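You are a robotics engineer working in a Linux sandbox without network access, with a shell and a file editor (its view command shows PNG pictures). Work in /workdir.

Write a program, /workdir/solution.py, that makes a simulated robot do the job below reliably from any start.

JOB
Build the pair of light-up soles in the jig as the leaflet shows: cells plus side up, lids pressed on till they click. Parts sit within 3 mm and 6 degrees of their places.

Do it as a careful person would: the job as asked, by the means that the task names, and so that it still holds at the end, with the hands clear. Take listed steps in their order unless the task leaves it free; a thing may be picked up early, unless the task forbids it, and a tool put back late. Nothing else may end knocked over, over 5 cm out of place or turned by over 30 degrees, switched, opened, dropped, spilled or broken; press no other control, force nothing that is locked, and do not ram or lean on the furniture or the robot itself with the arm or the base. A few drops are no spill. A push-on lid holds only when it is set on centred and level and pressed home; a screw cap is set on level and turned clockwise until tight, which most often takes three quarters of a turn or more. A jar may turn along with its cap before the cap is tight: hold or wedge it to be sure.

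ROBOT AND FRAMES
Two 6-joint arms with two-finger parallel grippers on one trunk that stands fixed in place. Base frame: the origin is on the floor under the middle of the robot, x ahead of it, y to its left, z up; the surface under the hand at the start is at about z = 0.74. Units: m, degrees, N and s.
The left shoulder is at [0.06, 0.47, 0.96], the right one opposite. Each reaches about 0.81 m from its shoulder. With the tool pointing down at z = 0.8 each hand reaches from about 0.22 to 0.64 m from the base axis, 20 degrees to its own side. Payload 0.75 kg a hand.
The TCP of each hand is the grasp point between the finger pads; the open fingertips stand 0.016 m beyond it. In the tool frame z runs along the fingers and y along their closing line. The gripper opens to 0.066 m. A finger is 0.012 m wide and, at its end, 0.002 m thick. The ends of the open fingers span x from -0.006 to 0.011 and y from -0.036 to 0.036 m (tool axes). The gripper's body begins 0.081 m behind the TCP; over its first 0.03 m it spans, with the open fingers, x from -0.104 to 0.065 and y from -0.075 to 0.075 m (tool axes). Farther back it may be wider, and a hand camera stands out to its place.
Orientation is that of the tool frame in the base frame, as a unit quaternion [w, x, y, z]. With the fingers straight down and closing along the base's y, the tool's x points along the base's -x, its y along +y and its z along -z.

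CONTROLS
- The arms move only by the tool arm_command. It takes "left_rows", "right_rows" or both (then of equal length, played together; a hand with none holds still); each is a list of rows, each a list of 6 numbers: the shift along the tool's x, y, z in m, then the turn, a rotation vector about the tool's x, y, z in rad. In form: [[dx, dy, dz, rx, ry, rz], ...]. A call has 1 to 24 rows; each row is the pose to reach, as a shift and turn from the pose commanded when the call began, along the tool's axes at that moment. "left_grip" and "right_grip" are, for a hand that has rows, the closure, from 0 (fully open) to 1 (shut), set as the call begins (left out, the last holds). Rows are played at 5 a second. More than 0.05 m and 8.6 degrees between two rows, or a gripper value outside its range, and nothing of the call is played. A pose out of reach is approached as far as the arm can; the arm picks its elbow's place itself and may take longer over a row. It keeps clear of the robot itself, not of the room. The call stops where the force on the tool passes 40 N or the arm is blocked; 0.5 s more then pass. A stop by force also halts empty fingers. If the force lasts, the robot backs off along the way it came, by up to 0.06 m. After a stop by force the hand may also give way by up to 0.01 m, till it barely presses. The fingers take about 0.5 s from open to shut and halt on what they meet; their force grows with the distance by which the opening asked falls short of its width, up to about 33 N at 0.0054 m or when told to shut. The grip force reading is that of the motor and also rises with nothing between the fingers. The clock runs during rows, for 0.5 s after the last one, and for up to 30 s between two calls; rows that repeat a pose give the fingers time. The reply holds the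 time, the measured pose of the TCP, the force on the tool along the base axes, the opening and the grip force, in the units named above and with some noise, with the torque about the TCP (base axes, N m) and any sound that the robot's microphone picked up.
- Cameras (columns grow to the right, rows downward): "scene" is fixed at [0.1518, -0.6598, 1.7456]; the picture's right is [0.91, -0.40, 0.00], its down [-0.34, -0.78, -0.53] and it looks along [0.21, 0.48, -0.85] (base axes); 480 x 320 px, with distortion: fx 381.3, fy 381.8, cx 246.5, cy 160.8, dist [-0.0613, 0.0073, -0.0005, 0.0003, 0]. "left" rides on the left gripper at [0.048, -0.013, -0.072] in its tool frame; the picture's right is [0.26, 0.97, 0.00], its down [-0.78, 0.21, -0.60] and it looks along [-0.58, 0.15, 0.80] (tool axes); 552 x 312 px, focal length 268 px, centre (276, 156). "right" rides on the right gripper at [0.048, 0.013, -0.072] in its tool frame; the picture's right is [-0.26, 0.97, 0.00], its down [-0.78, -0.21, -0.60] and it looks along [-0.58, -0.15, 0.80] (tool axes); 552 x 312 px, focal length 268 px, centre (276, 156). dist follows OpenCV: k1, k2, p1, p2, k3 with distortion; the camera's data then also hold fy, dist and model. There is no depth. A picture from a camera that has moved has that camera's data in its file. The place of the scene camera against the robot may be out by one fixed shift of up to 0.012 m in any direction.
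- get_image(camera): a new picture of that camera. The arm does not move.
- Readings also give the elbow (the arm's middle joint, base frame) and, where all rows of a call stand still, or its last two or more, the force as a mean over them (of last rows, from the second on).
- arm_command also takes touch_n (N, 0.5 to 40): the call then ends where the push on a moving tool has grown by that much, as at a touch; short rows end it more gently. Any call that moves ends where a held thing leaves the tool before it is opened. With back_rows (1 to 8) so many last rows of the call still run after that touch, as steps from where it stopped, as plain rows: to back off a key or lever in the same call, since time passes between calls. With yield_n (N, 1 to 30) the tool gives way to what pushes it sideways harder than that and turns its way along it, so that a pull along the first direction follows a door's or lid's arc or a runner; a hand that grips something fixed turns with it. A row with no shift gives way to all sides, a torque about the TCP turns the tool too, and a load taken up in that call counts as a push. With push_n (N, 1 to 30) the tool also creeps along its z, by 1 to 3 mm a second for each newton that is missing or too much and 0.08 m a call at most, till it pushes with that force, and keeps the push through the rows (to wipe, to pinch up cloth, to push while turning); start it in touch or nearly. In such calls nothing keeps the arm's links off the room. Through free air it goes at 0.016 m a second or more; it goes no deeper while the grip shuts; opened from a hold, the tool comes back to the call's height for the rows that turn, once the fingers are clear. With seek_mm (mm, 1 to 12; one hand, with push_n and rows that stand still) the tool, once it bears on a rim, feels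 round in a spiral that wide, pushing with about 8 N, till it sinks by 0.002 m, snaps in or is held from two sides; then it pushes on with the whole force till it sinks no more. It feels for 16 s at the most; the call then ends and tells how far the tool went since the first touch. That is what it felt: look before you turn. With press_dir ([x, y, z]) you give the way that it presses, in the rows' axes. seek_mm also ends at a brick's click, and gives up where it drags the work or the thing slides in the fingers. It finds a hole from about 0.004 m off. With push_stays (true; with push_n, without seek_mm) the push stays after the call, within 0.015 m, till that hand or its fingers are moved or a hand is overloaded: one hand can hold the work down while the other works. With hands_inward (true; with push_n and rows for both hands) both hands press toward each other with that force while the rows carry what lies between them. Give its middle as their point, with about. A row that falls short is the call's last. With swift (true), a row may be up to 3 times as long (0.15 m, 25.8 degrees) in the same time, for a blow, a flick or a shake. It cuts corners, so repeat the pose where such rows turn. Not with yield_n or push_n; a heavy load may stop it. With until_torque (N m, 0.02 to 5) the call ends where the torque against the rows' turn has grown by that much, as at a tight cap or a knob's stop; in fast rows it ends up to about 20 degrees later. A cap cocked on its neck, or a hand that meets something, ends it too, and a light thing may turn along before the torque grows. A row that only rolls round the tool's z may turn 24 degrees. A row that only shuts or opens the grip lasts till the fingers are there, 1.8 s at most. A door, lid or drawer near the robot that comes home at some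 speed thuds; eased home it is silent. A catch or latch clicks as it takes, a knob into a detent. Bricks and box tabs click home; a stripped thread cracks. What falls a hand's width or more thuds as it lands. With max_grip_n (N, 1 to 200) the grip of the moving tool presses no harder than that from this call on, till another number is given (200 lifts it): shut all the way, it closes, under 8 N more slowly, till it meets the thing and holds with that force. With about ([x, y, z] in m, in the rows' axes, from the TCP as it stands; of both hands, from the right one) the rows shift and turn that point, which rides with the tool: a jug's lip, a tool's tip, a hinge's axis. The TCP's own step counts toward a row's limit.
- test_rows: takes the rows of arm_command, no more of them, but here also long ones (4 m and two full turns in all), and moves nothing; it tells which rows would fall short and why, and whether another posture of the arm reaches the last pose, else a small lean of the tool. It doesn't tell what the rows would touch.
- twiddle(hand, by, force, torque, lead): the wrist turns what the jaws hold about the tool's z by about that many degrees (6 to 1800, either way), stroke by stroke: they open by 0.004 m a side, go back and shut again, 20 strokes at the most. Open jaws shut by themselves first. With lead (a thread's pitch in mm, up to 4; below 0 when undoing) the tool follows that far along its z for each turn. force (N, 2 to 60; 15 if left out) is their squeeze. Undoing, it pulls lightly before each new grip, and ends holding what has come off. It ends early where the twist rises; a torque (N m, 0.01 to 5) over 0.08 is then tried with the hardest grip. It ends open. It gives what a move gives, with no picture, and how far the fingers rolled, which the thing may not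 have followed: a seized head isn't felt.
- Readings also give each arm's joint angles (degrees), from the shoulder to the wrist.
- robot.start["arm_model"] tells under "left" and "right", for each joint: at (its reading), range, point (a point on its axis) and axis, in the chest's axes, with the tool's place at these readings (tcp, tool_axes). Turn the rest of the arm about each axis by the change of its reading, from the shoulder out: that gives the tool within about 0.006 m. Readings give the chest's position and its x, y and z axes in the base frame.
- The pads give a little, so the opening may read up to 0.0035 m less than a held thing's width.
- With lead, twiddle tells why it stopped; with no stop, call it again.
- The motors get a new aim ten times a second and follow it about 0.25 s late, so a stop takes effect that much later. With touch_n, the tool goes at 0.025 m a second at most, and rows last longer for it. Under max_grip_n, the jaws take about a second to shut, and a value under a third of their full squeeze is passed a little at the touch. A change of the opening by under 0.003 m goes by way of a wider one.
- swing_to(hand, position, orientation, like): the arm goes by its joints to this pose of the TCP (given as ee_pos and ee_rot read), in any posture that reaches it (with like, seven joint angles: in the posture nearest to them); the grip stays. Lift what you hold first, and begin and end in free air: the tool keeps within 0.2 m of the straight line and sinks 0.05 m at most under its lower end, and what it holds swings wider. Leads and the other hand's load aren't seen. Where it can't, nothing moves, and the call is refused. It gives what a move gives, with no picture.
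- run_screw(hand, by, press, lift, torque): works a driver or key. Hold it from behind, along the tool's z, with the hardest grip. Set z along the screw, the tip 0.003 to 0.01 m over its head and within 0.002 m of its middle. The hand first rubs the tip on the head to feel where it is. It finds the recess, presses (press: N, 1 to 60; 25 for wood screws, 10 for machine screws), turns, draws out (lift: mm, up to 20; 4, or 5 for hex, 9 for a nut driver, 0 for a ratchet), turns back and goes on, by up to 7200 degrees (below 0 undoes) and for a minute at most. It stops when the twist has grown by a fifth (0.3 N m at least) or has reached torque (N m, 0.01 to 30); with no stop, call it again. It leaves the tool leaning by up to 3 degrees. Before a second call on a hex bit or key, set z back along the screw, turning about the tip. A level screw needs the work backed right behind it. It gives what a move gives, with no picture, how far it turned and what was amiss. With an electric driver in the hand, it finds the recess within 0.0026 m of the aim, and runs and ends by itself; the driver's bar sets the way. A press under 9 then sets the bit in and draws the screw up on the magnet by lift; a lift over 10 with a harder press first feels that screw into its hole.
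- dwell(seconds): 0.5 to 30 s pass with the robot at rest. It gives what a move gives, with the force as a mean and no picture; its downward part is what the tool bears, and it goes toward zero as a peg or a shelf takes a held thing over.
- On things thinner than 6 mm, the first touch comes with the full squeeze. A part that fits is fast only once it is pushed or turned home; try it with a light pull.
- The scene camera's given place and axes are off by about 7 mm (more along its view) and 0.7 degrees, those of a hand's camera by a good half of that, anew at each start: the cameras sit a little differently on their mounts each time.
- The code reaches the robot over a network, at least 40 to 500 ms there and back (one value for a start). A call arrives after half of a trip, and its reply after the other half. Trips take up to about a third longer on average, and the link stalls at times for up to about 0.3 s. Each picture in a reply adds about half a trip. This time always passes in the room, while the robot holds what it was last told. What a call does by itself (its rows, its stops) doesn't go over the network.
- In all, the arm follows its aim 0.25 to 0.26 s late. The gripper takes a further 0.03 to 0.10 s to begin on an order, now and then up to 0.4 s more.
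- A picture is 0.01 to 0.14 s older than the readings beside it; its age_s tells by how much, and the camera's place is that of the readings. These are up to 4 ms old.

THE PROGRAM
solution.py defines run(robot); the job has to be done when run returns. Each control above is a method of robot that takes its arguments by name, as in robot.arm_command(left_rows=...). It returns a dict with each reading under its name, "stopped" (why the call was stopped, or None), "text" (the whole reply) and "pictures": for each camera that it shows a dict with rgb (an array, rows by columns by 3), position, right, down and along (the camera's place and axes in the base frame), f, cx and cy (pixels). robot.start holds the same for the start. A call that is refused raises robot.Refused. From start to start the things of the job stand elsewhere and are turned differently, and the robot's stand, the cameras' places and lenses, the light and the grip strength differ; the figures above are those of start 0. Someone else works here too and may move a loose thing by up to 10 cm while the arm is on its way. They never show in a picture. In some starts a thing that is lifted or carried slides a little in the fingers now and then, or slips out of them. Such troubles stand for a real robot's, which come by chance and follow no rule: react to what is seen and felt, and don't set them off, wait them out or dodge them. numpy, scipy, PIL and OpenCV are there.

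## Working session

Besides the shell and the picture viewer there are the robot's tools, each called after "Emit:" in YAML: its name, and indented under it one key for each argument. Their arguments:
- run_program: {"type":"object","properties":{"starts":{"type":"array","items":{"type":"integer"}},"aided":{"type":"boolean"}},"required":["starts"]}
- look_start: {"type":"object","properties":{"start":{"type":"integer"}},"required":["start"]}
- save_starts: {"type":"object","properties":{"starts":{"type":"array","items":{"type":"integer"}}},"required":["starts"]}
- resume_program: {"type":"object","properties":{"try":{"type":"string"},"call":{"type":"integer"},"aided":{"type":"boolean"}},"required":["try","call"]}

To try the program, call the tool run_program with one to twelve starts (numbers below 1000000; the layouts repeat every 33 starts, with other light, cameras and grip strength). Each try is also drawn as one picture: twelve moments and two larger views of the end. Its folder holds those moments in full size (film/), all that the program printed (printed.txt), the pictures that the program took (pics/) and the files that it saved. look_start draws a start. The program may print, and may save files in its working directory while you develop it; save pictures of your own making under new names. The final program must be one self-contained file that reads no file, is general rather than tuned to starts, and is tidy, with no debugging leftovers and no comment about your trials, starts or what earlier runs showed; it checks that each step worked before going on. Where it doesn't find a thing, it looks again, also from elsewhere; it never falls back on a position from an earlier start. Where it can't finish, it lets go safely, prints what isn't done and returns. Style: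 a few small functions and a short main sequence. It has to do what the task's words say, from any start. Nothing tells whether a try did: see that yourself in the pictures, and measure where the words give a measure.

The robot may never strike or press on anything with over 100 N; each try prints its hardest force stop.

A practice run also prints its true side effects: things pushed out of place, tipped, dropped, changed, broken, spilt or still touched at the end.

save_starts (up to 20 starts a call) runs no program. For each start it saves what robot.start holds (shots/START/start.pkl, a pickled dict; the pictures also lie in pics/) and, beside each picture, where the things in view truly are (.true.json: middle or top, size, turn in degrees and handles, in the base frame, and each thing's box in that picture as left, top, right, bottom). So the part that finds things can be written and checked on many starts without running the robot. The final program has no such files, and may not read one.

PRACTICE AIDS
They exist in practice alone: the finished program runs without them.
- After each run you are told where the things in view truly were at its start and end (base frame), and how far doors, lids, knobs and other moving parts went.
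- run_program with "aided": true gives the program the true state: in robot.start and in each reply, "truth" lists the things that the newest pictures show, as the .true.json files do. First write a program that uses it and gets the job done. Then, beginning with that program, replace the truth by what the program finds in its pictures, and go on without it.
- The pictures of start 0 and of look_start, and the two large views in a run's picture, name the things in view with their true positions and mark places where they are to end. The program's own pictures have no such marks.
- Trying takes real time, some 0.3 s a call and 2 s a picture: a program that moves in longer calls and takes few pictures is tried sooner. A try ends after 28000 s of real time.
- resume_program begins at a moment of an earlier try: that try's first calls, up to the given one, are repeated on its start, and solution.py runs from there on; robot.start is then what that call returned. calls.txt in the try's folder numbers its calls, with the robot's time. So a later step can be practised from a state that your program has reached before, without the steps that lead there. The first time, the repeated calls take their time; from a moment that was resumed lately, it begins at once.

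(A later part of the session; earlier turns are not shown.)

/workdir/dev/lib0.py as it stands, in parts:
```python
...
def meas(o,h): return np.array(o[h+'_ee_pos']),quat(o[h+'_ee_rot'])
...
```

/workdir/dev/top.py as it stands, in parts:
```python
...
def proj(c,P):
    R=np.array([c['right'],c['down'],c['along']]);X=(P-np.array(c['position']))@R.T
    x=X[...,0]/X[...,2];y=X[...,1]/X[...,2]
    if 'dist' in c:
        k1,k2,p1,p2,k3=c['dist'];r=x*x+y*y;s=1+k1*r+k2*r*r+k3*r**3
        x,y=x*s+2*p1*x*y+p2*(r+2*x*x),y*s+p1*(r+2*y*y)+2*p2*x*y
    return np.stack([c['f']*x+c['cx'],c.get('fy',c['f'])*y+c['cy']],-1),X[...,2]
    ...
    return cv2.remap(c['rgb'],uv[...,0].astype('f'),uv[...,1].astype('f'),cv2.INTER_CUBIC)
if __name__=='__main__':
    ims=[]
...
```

View /workdir/v/a.png

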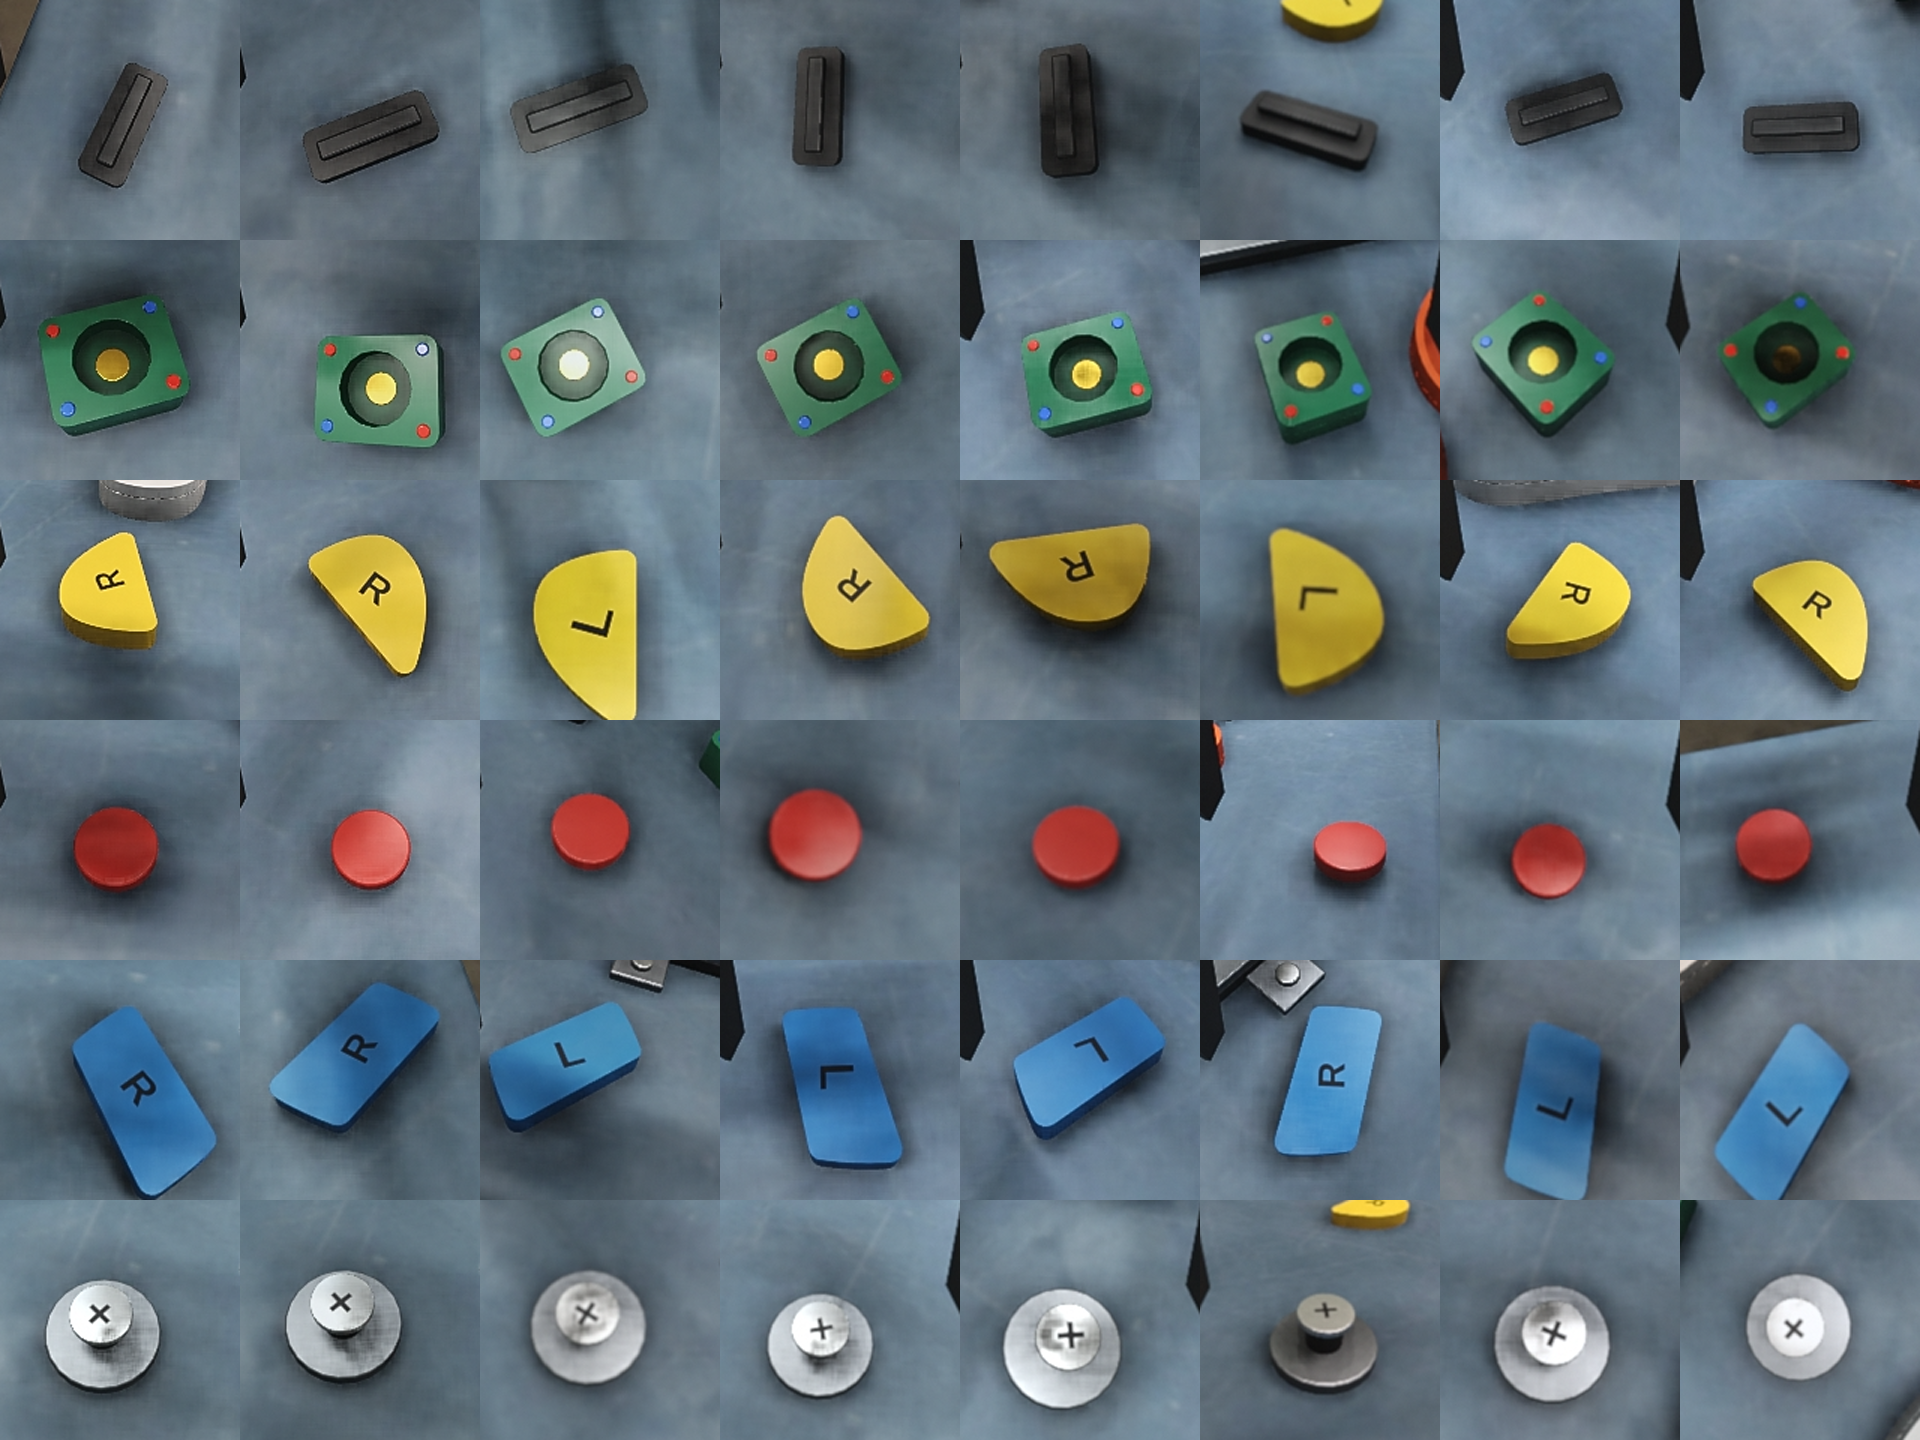

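```bash
cd /workdir && cat > dev/data.py <<'EOF'
import pickle,glob,numpy as np
def load(pat='runs/00[78]_*/log.pkl'):
    E=[]
    for f in sorted(glob.glob('/workdir/'+pat)):
        s=int(f.split('start')[1].split('/')[0])
        for e in pickle.load(open(f,'rb')):
            e['s']=s;E.append(e)
    return E
EOF
cat > dev/rect.py <<'EOF'
import sys;sys.path.insert(0,'dev')
from data import *;from top import proj;import cv2
E=load()
def rect(e,c,yaw,z,w,h,res):
    xs=np.arange(-w/2,w/2,res)+res/2;ys=-(np.arange(-h/2,h/2,res)+res/2)
    X,Y=np.meshgrid(xs,ys);a=np.radians(yaw)
    P=np.stack([c[0]+X*np.cos(a)-Y*np.sin(a),c[1]+X*np.sin(a)+Y*np.cos(a),X*0+z],-1)
    uv,d=proj(e['pic'],P);uv-=0.5
    return cv2.remap(e['pic']['rgb'],uv[...,0].astype('f'),uv[...,1].astype('f'),cv2.INTER_CUBIC)[...,::-1].copy()
if __name__=='__main__':
  rows=[]
  for name in ('outsole','midsole'):
    c=[(e['pic']['along'][2],i) for i,e in enumerate(E) if name in e['name'] and e['pic']['position'][2]>0.91]
    ims=[]
    for _,i in sorted(c)[:8]:
        e=E[i];t=[t for t in e['truth'] if t['name']==e['name']][0]
        im=rect(e,t['centre'],t['yaw'],t['foot_top_z'][1],0.11,0.24,0.0005)
        cv2.putText(im,str(i),(3,15),0,0.6,(0,255,255),2);ims.append(im)
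    rows.append(np.hstack(ims))
  cv2.imwrite('v/a.png',np.vstack(rows))
EOF
python3 dev/rect.py; python3 - <<'EOF'
import sys;sys.path.insert(0,'/workdir/dev')
from lib0 import *
import pickle
np.set_printoptions(precision=4,suppress=True,linewidth=200)
for s in (0,1,2,3,4):
    d=pickle.load(open(f'/workdir/shots/{s}/start.pkl','rb'))
    for h in ('left','right'):
        p,R=meas(d,h);c=d['pictures'][h]
        print(s,h,R.T@(c['position']-p),R.T@c['right'],R.T@c['along'])
EOF
```

```text
0 left [ 0.0483 -0.012  -0.0717] [ 0.2575  0.9662 -0.0013] [-0.5768  0.1549  0.8021]
0 right [ 0.0483  0.0125 -0.072 ] [-0.2559  0.9666 -0.0007] [-0.5771 -0.1522  0.8024]
1 left [ 0.0475 -0.0139 -0.0715] [0.2572 0.9664 0.001 ] [-0.576   0.1525  0.8031]
1 right [ 0.0484  0.0133 -0.0721] [-0.255   0.967   0.0013] [-0.5767 -0.1531  0.8026]
2 left [ 0.0472 -0.0126 -0.0717] [ 0.2575  0.9663 -0.0025] [-0.576   0.1555  0.8025]
2 right [ 0.0487  0.013  -0.0721] [-0.2563  0.9666  0.0001] [-0.5753 -0.1527  0.8035]
3 left [ 0.0496 -0.0129 -0.0716] [0.2568 0.9665 0.0009] [-0.5756  0.1522  0.8034]
3 right [ 0.048   0.0128 -0.0722] [-0.2568  0.9665  0.0024] [-0.5759 -0.155   0.8027]
4 left [ 0.0489 -0.0132 -0.0717] [ 0.2557  0.9667 -0.    ] [-0.5761  0.1524  0.803 ]
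4 right [ 0.0476  0.0132 -0.0719] [-0.2559  0.9667  0.0014] [-0.5772 -0.1541  0.8019]
```

View /workdir/v/a.png

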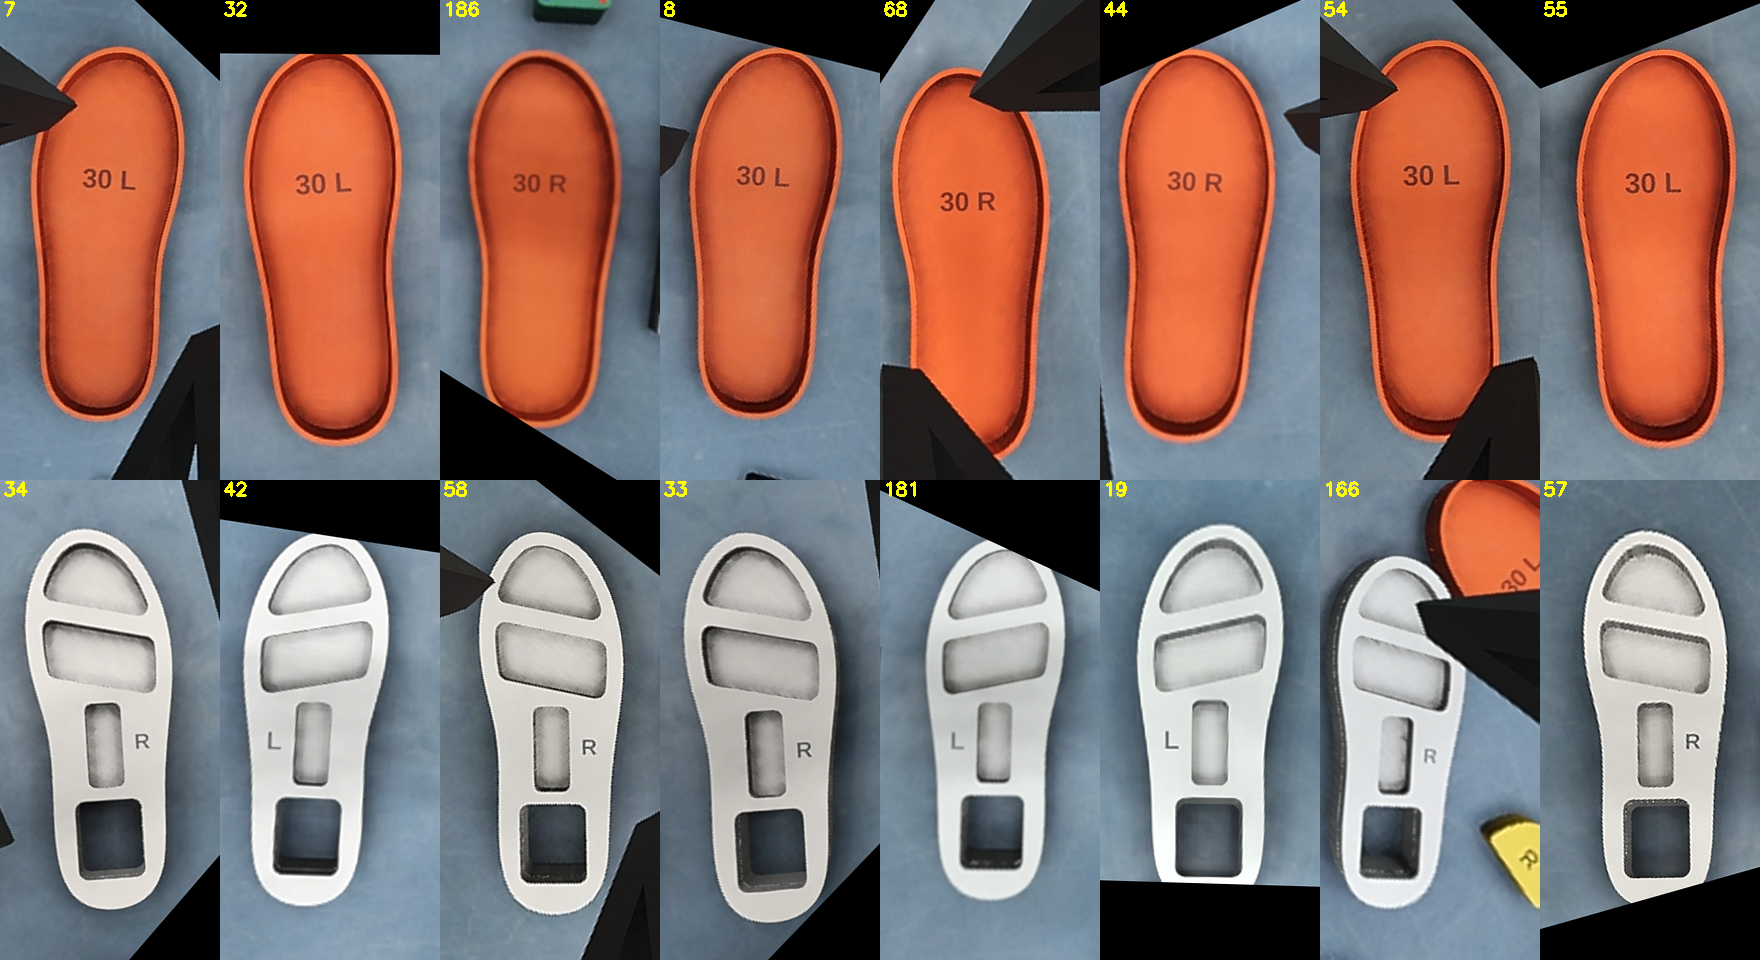

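```bash
cd /workdir && cat > dev/init_shapes.py <<'EOF'
import sys;sys.path.insert(0,'dev')
from rect import *
from scipy.ndimage import gaussian_filter1d
def resample(P,n,sm=0):
    P=np.array(P,float)
    if np.sum(P[:,0]*np.roll(P[:,1],-1)-P[:,1]*np.roll(P[:,0],-1))<0:P=P[::-1]
    Q=np.vstack([P,P[:1]]);s=np.r_[0,np.cumsum(np.linalg.norm(np.diff(Q,axis=0),axis=1))]
    if n is None: n=int(s[-1]/0.1)
    t=np.linspace(0,s[-1],n,endpoint=False);R=np.stack([np.interp(t,s,Q[:,k]) for k in(0,1)],1)
    return gaussian_filter1d(R,sm/(s[-1]/n),axis=0,mode='wrap') if sm else R
def outline(i,fn,w,h,res=0.00025):
    e=E[i];t=[t for t in e['truth'] if t['name']==e['name']][0]
    im=rect(e,t['centre'],t['yaw'],t['foot_top_z'][1],w,h,res).astype(float)
    m=fn(im[...,2],im[...,1],im[...,0]).astype('u1')
    c=max(cv2.findContours(m,cv2.RETR_EXTERNAL,cv2.CHAIN_APPROX_NONE)[0],key=cv2.contourArea)[:,0].astype(float)
    return np.stack([(c[:,0]+.5)*res-w/2,h/2-(c[:,1]+.5)*res],1)*1000
def box(P,size):
    c=(P.max(0)+P.min(0))/2;k=np.array(size)/np.ptp(P,axis=0)
    return lambda Q:(np.array(Q)-c)*k
S={}
P=outline(55,lambda r,g,b:r>1.6*b,0.11,0.24);S['out']=resample(resample(box(P,(78,194))(P),None,1.5),160)
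P=outline(34,lambda r,g,b:r>160,0.11,0.24);f=box(P,(71,186.5));mir=np.array([-1,1])
S['mid']=resample(resample(f(P)*mir,None,1.5),160)
px=lambda L:f([((x-110)*.5,(720-y)*.5) for x,y in L])*mir
for k,L,n in (('toeP',[(43,598),(52,572),(65,552),(80,544),(97,545),(118,560),(138,585),(149,616)],70),('ballP',[(42,621),(151,637),(156,660),(156,693),(54,679),(47,660)],80),('shankP',[(85,703),(122,703),(125,787),(87,787)],60),('heelP',[(76,800),(141,798),(146,876),(79,880)],72)):
    S[k]=resample(resample(px(L),None,1.8),n)
for name,fn,size,n in (('toe',lambda r,g,b:(r>2*b)&(g>130),(49,35),64),('ball',lambda r,g,b:b>2.2*r,(53,36),72)):
    i=sorted((e['pic']['along'][2],i) for i,e in enumerate(E) if e['name']==f'left {name} cushion' and e['s']!=7)[0][1]
    P=outline(i,fn,0.08,0.08);print(name,i,np.ptp(P,axis=0));S[name]=resample(resample(box(P,size)(P),None,0.8),n)
pickle.dump(S,open('dev/shapes0.pkl','wb'))
im=np.zeros((900,900,3),'u1')
for k,P in S.items():
    o=(650,450) if k in('toe','ball') else (250,450)
    cv2.polylines(im,[(P*[4,-4]+o).astype('i4')],True,(255,255,255))
e=E[5]
r=rect(e,[0.39,0,0],-90,0.75,0.3,0.3,1/3000);cv2.imwrite('v/a.png',np.hstack([im,r[:900,:900]]))
EOF
python3 dev/init_shapes.py
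```

```text
toe 98 [50. 36.]
ball 117 [35.25 26.25]
```

View /workdir/v/a.png

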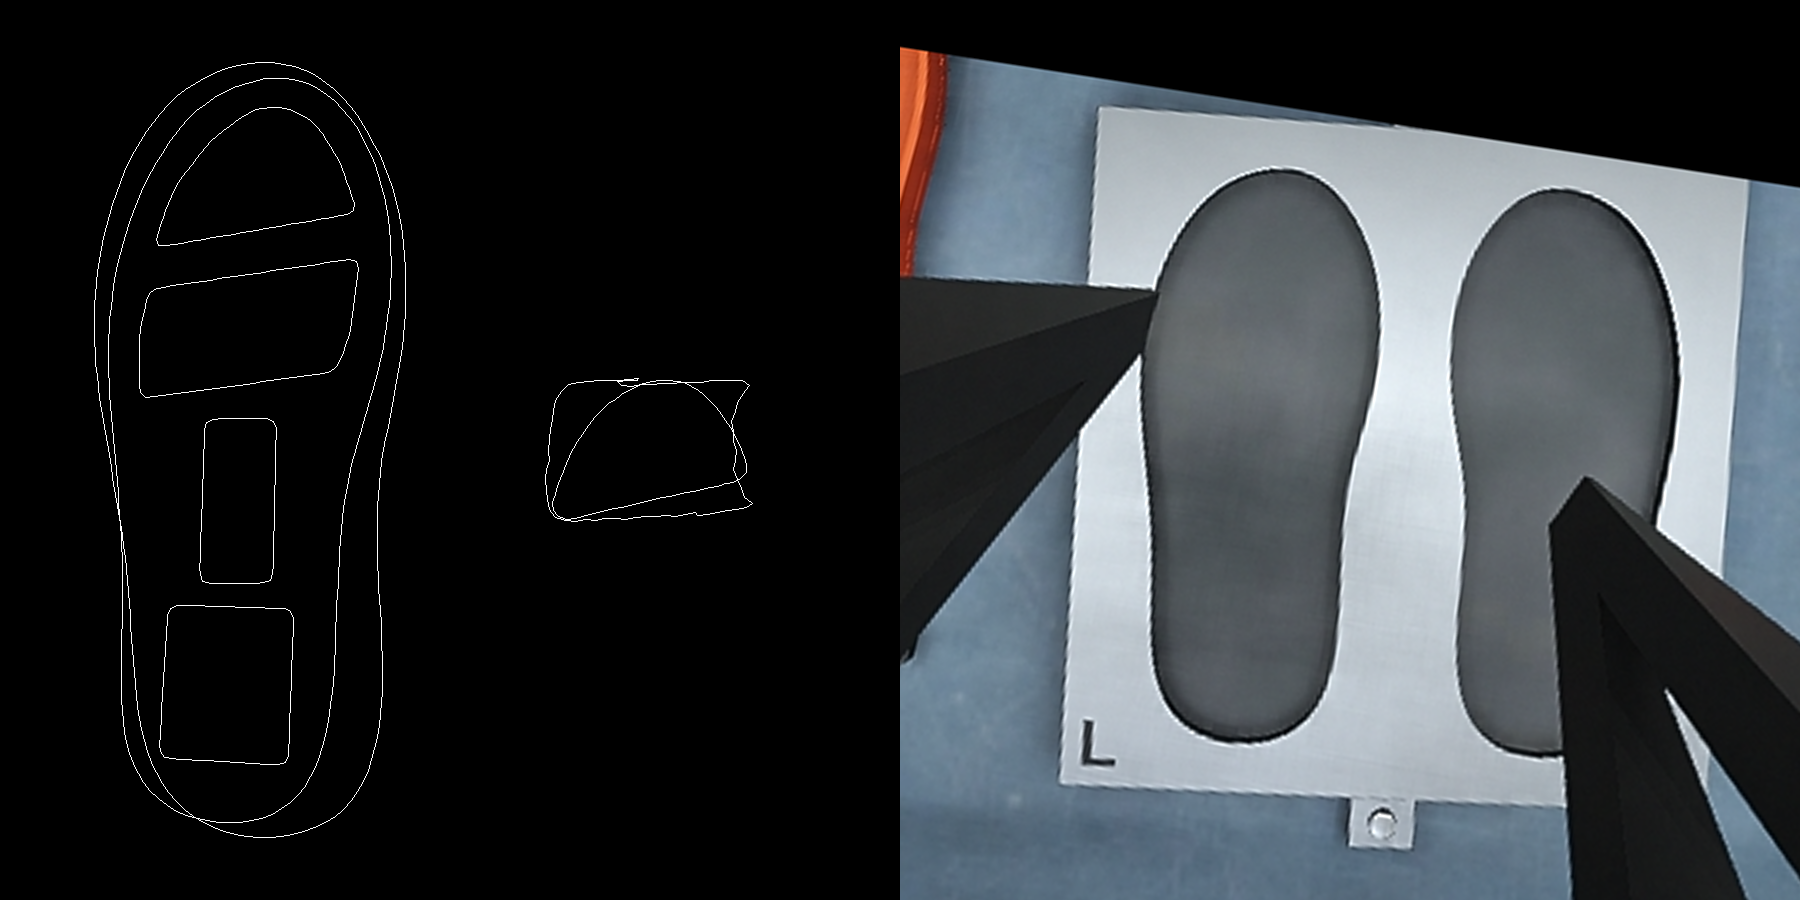

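```bash
cd /workdir && cat > dev/edge.py <<'EOF'
import numpy as np,cv2
from scipy.spatial.transform import Rotation as Rot
from scipy.ndimage import gaussian_filter1d
F,CX,CY=267.7,275.5,155.5
def resample(P,n,sm=0):
    P=np.array(P,float)
    if np.sum(P[:,0]*np.roll(P[:,1],-1)-P[:,1]*np.roll(P[:,0],-1))<0:P=P[::-1]
    Q=np.vstack([P,P[:1]]);s=np.r_[0,np.cumsum(np.linalg.norm(np.diff(Q,axis=0),axis=1))]
    if n is None: n=int(s[-1]/0.1)
    t=np.linspace(0,s[-1],n,endpoint=False);R=np.stack([np.interp(t,s,Q[:,k]) for k in(0,1)],1)
    return gaussian_filter1d(R,sm/(s[-1]/n),axis=0,mode='wrap') if sm else R
def normals(P):
    t=np.roll(P,-1,0)-np.roll(P,1,0);t/=np.linalg.norm(t,axis=1)[:,None];return np.stack([t[:,1],-t[:,0]],1)
def rrect(w,h,r,n,c=(0,0)):
    a=np.linspace(0,np.pi/2,20);P=[]
    for k,(sx,sy) in enumerate(((1,1),(-1,1),(-1,-1),(1,-1))):
        P+=list(np.stack([sx*(w/2-r)+r*np.cos(a+k*np.pi/2),sy*(h/2-r)+r*np.sin(a+k*np.pi/2)],1))
    return resample(np.array(P)+c,n)
def circ(r,n): a=np.arange(n)*2*np.pi/n;return np.stack([np.cos(a),np.sin(a)],1)*r
def pix(X,f=F): return np.stack([f*X[...,0]/X[...,2]+CX,f*X[...,1]/X[...,2]+CY],-1)
def fingermask(rgb):
    g=cv2.GaussianBlur(rgb,(0,0),1.0).max(2);m=(g<52).astype('u1')
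    m=cv2.morphologyEx(m,cv2.MORPH_OPEN,np.ones((5,5),'u1'))
    n,lab=cv2.connectedComponents(m);keep=np.unique(lab[-3:]);keep=keep[keep>0]
    return cv2.dilate(np.isin(lab,keep).astype('u1'),np.ones((9,9),'u1'))
def samp(img,uv): return cv2.remap(img,uv[...,0].astype('f'),uv[...,1].astype('f'),cv2.INTER_CUBIC,borderMode=cv2.BORDER_REPLICATE)
def profile(img,uv,n,reach):
    k=np.arange(-reach-1,reach+1.01,0.5);t=np.stack([-n[:,1],n[:,0]],1)
    pr=sum(samp(img,uv[:,None]+k[None,:,None]*n[:,None]+s*t[:,None]) for s in(-1,0,1))/3
    return k[2:-2],(pr[:,4:]-pr[:,:-4]+pr[:,3:-1]-pr[:,1:-3])/3
def peak(k,g,sigma):
    loc=(g[:,1:-1]>=g[:,:-2])&(g[:,1:-1]>g[:,2:])
    s=g[:,1:-1]*loc*np.exp(-0.5*(k[1:-1]/sigma)**2);j=s.argmax(1)+1;i=np.arange(len(g))
    a,b,c=g[i,j-1],g[i,j],g[i,j+1]
    return k[j]+0.25*(a-c)/np.minimum(a-2*b+c,-1e-6),b*(s.max(1)>0)
def inside(uv,mask,m=4):
    ok=(uv[:,0]>m)&(uv[:,0]<551-m)&(uv[:,1]>m)&(uv[:,1]<311-m)
    i=np.clip(np.nan_to_num(uv).round().astype(int),0,[551,311]);return ok&(mask[i[:,1],i[:,0]]==0)
def imgnormal(X,N):
    T=N; uv=pix(X); return uv
EOF
cat > dev/ba.py <<'EOF'
import sys;sys.path.insert(0,'dev')
from data import *;from edge import *
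import scipy.sparse as sp,scipy.sparse.linalg as sl
np.set_printoptions(precision=2,suppress=True,linewidth=200)
# everything in mm
def rot2(a): a=np.radians(a);return np.array([[np.cos(a),-np.sin(a)],[np.sin(a),np.cos(a)]])
JIG={0:(0.39,0),1:(0.445,0.1),2:(0.43,-0.09),3:(0.55,0.19),4:(0.43,-0.02),6:(0.5,0.05),7:(0.49,0.07),12:(0.51,0.07),14:(0.45,0.02),17:(0.44,0.04),18:(0.44,0.02),22:(0.49,0.2)}
# contour: name -> (height key, sign (+1 top face inside), mirrored copy)
KIND={'outsole':[('out','zout',1,1),('outI','zout',-1,1)],'midsole':[('mid','zmid',1,1)]+[(k,'zmid',-1,1) for k in('toeP','ballP','shankP','heelP')],
 'jig':[('plate','zjig',1,1),('pocket','zjig',-1,1),('pocket','zjig',-1,-1)],'toe cushion':[('toe','zcush',1,1)],'ball cushion':[('ball','zcush',1,1)],
 'heel light':[('light','zlight',1,1),('well','zlight',-1,1)],'shank':[('shank','zshank',1,1),('rib','zrib',1,1)],'cell lid':[('lid','zlid',1,1)],'coin cell':[('cell','zcell',1,1),('rest','zrest',1,1)]}
def contours(st,o):
    for name,zk,sg,m in KIND[o['kind']]:
        P=st['S'][name];N=normals(P);m=m*o['m'];M=np.array([m,1]);R=rot2(o['p'][2])
        W=np.c_[(P*M)@R.T+o['p'][:2],np.full(len(P),740+st['Z'][zk])]
        yield name,zk,sg,W,np.c_[(N*M)@R.T,np.zeros(len(P))]
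def observe(st,e,c,o,reach):
    R,t=c
    for name,zk,sg,W,N in contours(st,o):
        X=(W-t)@R.T
        if X[:,2].min()<40: continue
        uv=pix(X);T=np.cross([0,0,1],N)@R.T;tt=pix(X+0.1*T)-uv;n=np.stack([tt[:,1],-tt[:,0]],1);n/=np.linalg.norm(n,axis=1)[:,None]
        n*=np.sign(np.sum((pix(X+0.1*N@R.T)-uv)*n,1))[:,None]*sg
        ok=inside(uv,e['mask'])&(X[:,2]<400)&((t[2]-W[:,2])/np.linalg.norm(X,axis=1)>0.5)
        if name in('shank',): ok&=np.sum((t-W)*N,1)<0
        if name=='rest': ok&=np.sum((t-W)*N,1)>-0.25*X[:,2]
        if ok.sum()<5: continue
        k,g=profile(e['img'],uv[ok],n[ok],reach)
        if name in('out','outI','mid','toeP','ballP','shankP','heelP','well'): g=np.linalg.norm(g,axis=2)*(g[...,0]<0 if name[:3]=='out' else g[...,1]<0)
        else: g=np.linalg.norm(g,axis=2)
        yield name,zk,sg,np.flatnonzero(ok),W[ok],N[ok],X[ok],uv[ok],n[ok],k,g
def camjac(X,n):
    G=np.stack([n[:,0]*F/X[:,2],n[:,1]*F/X[:,2],-(n[:,0]*X[:,0]+n[:,1]*X[:,1])*F/X[:,2]**2],1)
    return G,np.c_[-G,np.cross(X,G)]   # dX = -dt + w x X  (camera axes)
def upd(c,d):
    R,t=c;return Rot.from_rotvec(d[3:]).as_matrix()@R,t+R.T@d[:3]
def camprior(e,c):
    "residual of the pose against the reading, about a point 110 mm in front"
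    R0,t0=e['c0'];R,t=c;a=np.array([0,0,110.])
    r=np.r_[R@(t+R.T@a-t0-R0.T@a),Rot.from_matrix(R@R0.T).as_rotvec()]
    J=np.eye(6);J[:3,3:]=np.array([[0,-110,0],[110,0,0],[0,0,0]])
    s=np.array([7,7,7,.05,.05,.05]);return r/s,J/s[:,None]
def fitcam(st,e,c,objs,reaches):
    for reach in reaches:
        r,J=camprior(e,c);H=J.T@J;b=-J.T@r;sc=0;cnt=0
        ob=[x for o in objs for x in observe(st,e,c,o,reach)]
        if not ob: return c,0,0
        Js=np.vstack([camjac(x[6],x[8])[1] for x in ob]);d,g=map(np.concatenate,zip(*[peak(x[9],x[10],reach*0.7) for x in ob]))
        dl=np.zeros(6)
        for it in range(4):
            w=np.minimum(g/15,1)/(1+((d-Js@dl)/(reach*(0.6 if it==0 else 0.25)))**2)**2/(reach*0.25)**2
            dl=np.linalg.solve(H+Js.T@(Js*w[:,None]),b+Js.T@(w*d))
        c=upd(c,dl)
    return c,np.sum((abs(d-Js@dl)<1)&(g>6)),len(d)
def objs_of(st,e): return [st['O'][k] for k in e['keys'] if st['O'][k]['kind'] in st['kinds']]
def prep(E):
    for e in E:
        p=e['pic'];e['img']=p['rgb'].astype('f');e['mask']=fingermask(p['rgb'])
        R=np.array([p['right'],p['down'],p['along']]);u,_,v=np.linalg.svd(R);e['c0']=(u@v,np.array(p['position'])*1000)
        e['keys']=[(e['s'],'jig')]+list({(e['s'],t['name'].replace('cell rest','coin cell'),t['centre'][0],t['centre'][1]) for t in e['truth'] if t['name']!='sole leaflet'})
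def bundle(st,E,reach,free,smooth=1.0):
    idx={};n=0
    def var(k,m):
        nonlocal n
        if k not in idx: idx[k]=n;n+=m
        return idx[k]
    I=[];Jx=[];V=[];B=[];row=0;stat={}
    def add(cols,vals,rhs):
        nonlocal row
        m=len(rhs);I.append(np.repeat(np.arange(row,row+m),cols.shape[1]));Jx.append(cols.ravel());V.append(vals.ravel());B.append(rhs);row+=m
    for i,e in enumerate(E):
        if i not in st['C']: continue
        c=st['C'][i];ci=var(('c',i),6);r,J=(st['prior'](e,c) if 'prior' in st else camprior(e,c));add(np.tile(ci+np.arange(6),(6,1)),J,-r)
        for key in e['keys']:
            o=st['O'][key]
            if o['kind'] not in st['kinds']: continue
            for name,zk,sg,j,W,N,X,uv,nn,k,g in observe(st,e,c,o,reach):
                d,g=peak(k,g,reach*0.7);G,Jc=camjac(X,nn);Gw=G@c[0]
                w=np.sqrt(np.minimum(g/15,1)*(g>4))/(1+(d/(reach*0.35))**2)/0.5
                Jo=np.c_[Gw[:,:2],np.radians(1)*(Gw[:,1]*(W[:,0]-o['p'][0])-Gw[:,0]*(W[:,1]-o['p'][1]))]
                oi=var(('o',key),3);si=var(('s',name),len(st['S'][name]));zi=var(('z',zk),1);bi=var(('b',e['s'],e['h']),1);fi=var('f',1)
                d=d-st['bias'].get((e['s'],e['h']),0)
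                cols=np.c_[np.tile(np.r_[ci+np.arange(6),oi+np.arange(3),zi,fi],(len(j),1)),si+j]
                add(cols,np.c_[Jc,Jo,Gw[:,2],np.sum((uv-[CX,CY])*nn,1)/F,np.sum(Gw*N,1)]*w[:,None],d*w)
                stat.setdefault(name,[]).append(d[g>4])
    one=lambda c,v,r:add(np.array([[c]]),np.array([[v]],float),np.array([r*v],float))
    for k,i0 in list(idx.items()):
        if k=='f': one(i0,st.get('fw',1e3),0)
        elif k[0]=='o':
            o=st['O'][k[1]];s=(300,300,100) if o['kind']=='jig' else (.3,.3,.3)
            for a in range(3): one(i0+a,1/s[a],o['p0'][a]-o['p'][a])
        elif k[0]=='z': one(i0,1e3 if k[1]=='zout' else 1,0)
        elif k[0]=='b': one(i0,1,0)
        elif k[0]=='s':
            m=len(st['S'][k[1]]);j=np.arange(m)
            add(i0+np.stack([j,(j+1)%m,(j+2)%m],1),np.tile([1.,-2,1],(m,1))*smooth*8,np.zeros(m))
            add(i0+j[:,None],np.ones((m,1))*(0.05 if k[1] in free else 100),np.zeros(m))
    A=sp.csr_matrix((np.concatenate(V),(np.concatenate(I),np.concatenate(Jx))),shape=(row,n));b=np.concatenate(B)
    x=sl.spsolve((A.T@A).tocsc(),A.T@b)
    for k,i0 in idx.items():
        if k=='f': st['df']=x[i0]
        elif k[0]=='c': st['C'][k[1]]=upd(st['C'][k[1]],x[i0:i0+6])
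        elif k[0]=='o': st['O'][k[1]]['p']=st['O'][k[1]]['p']+x[i0:i0+3]
        elif k[0]=='z': st['Z'][k[1]]+=x[i0]
        elif k[0]=='s':
            P=st['S'][k[1]];st['S'][k[1]]=P+normals(P)*x[i0:i0+len(P),None]
    print('reach',reach,{k:round(float(np.median(abs(np.concatenate(v)))),2) for k,v in stat.items()},'df',round(st['df'],2))
def draw(st,e,c,objs,sc=1):
    im=cv2.resize(e['pic']['rgb'][...,::-1],None,fx=sc,fy=sc,interpolation=cv2.INTER_CUBIC)
    for o in objs:
        for x in observe(st,e,c,o,2):
            for p in x[7]: cv2.circle(im,tuple((((p+.5)*sc-.5)*16).astype(int)),int(8*sc**.5),(0,255,0),-1,cv2.LINE_AA,4)
    return im
def search(st,e,objs,tries=14,rng=np.random.default_rng(0)):
    best=None
    for k in range(tries):
        c=e['c0']
        if k: c=upd(c,np.r_[rng.normal(0,3,3),rng.normal(0,.025,3)])
        r=fitcam(st,e,c,objs,(12,9,6,4,3,3))
        if best is None or r[1]>best[1]: best=r
        if best[1]>0.85*best[2] and k>1: break
    return best
if __name__=='__main__':
    E=load();prep(E)
    S=pickle.load(open('dev/shapes0.pkl','rb'))
    for k in('mid','toeP','ballP','shankP','heelP'): S[k]=S[k]@rot2(2.2).T
    S['mid']-= (d:=(S['mid'].max(0)+S['mid'].min(0))/2)
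    for k in('toeP','ballP','shankP','heelP'): S[k]-=d
    S['out']=S['mid']+3.7*normals(S['mid']);S['outI']=S['mid']+0.8*normals(S['mid']);S['pocket']=S['out']+normals(S['out'])-[50,0]
    S['plate']=rrect(218,229,0.3,200);S['ball']=S['ballP']-normals(S['ballP']);S['ball']-=(S['ball'].max(0)+S['ball'].min(0))/2
    S['light']=rrect(31,37,4,64);S['well']=circ(11,36);S['shank']=rrect(16,40,3,56);S['rib']=rrect(5,32,0.3,36);S['lid']=circ(13,40);S['cell']=circ(10,32);S['rest']=circ(20,48)
    st=dict(S=S,Z=dict(zout=14,zmid=18,zjig=10,zcush=9,zlight=16,zshank=7,zrib=9,zlid=9.5,zcell=19.2,zrest=4),O={},C={},kinds=['outsole','midsole'],bias={})
    for e in E:
        st['O'].setdefault((e['s'],'jig'),dict(kind='jig',m=1,p=np.r_[np.array(JIG[e['s']])*1000,-90.],p0=np.r_[np.array(JIG[e['s']])*1000,-90.]))
        for t in e['truth']:
            nm=t['name'].replace('cell rest','coin cell');p=np.r_[np.array(t['centre'][:2])*1000,t['yaw']]
            st['O'].setdefault((e['s'],nm,*t['centre'][:2]),dict(kind=nm.replace('left ','').replace('right ',''),m=-1 if 'right' in nm else 1,p=p,p0=p))
    for i,e in enumerate(E):
        if 'sole' in e['name']:
            c,a,b=search(st,e,objs_of(st,e))
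            if a>0.4*b and a>100: st['C'][i]=c
            print(i,a,b,end='; ')
    for r in (4,3,3,2.5,2.5,2): bundle(st,E,r,list(S))
    pickle.dump(st,open('dev/st1.pkl','wb'))
    L=list(st['C'])[::3][:12];ims=[draw(st,E[i],st['C'][i],objs_of(st,E[i])) for i in L]
    cv2.imwrite('v/a.png',np.vstack([np.hstack(ims[i:i+3]) for i in range(0,12,3)]))
    print(st['Z'],{k:np.ptp(v,axis=0) for k,v in st['S'].items()})
EOF
time python3 dev/ba.py
```

```text
7 354 445; 8 329 451; 10 430 522; 11 432 505; 19 331 404; 20 357 453; 21 250 250; 22 289 289; 31 276 276; 32 298 298; 33 350 442; 34 351 442; 42 409 562; 43 348 415; 44 346 445; 45 446 478; 54 341 519; 55 339 450; 57 391 530; 58 392 614; 66 383 459; 67 364 440; 68 244 244; 69 298 298; 74 391 446; 75 191 213; 82 375 464; 83 225 307; 94 488 698; 95 150 221; 99 395 535; 100 252 317; 124 345 428; 125 338 442; 132 304 386; 133 234 357; 137 343 353; 138 204 206; 155 319 462; 156 148 151; 166 436 522; 167 347 479; 181 387 576; 182 347 515; 186 291 306; 218 333 423; 219 344 523; 227 429 583; 228 381 505; 229 403 517; 230 198 246; reach 4 {'out': 0.23, 'outI': 0.24, 'mid': 0.31, 'shankP': 0.57, 'heelP': 0.42, 'toeP': 1.0, 'ballP': 0.55} df 0.0
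reach 3 {'out': 0.14, 'outI': 0.14, 'mid': 0.11, 'shankP': 0.14, 'heelP': 0.18, 'toeP': 0.23, 'ballP': 0.16} df 0.0
reach 3 {'out': 0.12, 'outI': 0.12, 'mid': 0.09, 'shankP': 0.11, 'heelP': 0.15, 'toeP': 0.1, 'ballP': 0.11} df 0.0
reach 2.5 {'out': 0.11, 'outI': 0.11, 'mid': 0.09, 'shankP': 0.1, 'heelP': 0.15, 'toeP': 0.09, 'ballP': 0.11} df 0.0
reach 2.5 {'out': 0.1, 'outI': 0.11, 'mid': 0.09, 'shankP': 0.1, 'heelP': 0.14, 'toeP': 0.09, 'ballP': 0.1} df 0.0
reach 2 {'out': 0.1, 'outI': 0.1, 'mid': 0.08, 'shankP': 0.1, 'heelP': 0.13, 'toeP': 0.08, 'ballP': 0.1} df 0.0
{'zout': np.float64(13.999997929368208), 'zmid': np.float64(18.177713874601334), 'zjig': 10, 'zcush': 9, 'zlight': 16, 'zshank': 7, 'zrib': 9, 'zlid': 9.5, 'zcell': 19.2, 'zrest': 4} {'out': array([ 77.78, 193.56]), 'mid': array([ 70.4 , 185.93]), 'toeP': array([50.03, 36.57]), 'ballP': array([54.29, 37.47]), 'shankP': array([17.58, 41.26]), 'heelP': array([32.2, 38.2]), 'toe': array([48.51, 34.67]), 'ball': array([51.89, 34.35]), 'outI': array([ 72.02, 187.61]), 'pocket': array([ 79.41, 195.88]), 'plate': array([218., 229.]), 'light': array([31., 37.]), 'well': array([22., 22.]), 'shank': array([16., 40.]), 'rib': array([ 5., 32.]), 'lid': array([26., 26.]), 'cell': array([20., 20.]), 'rest': array([40., 40.])}
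real	1m53.697s
user	1m45.534s
sys	0m3.071s
```

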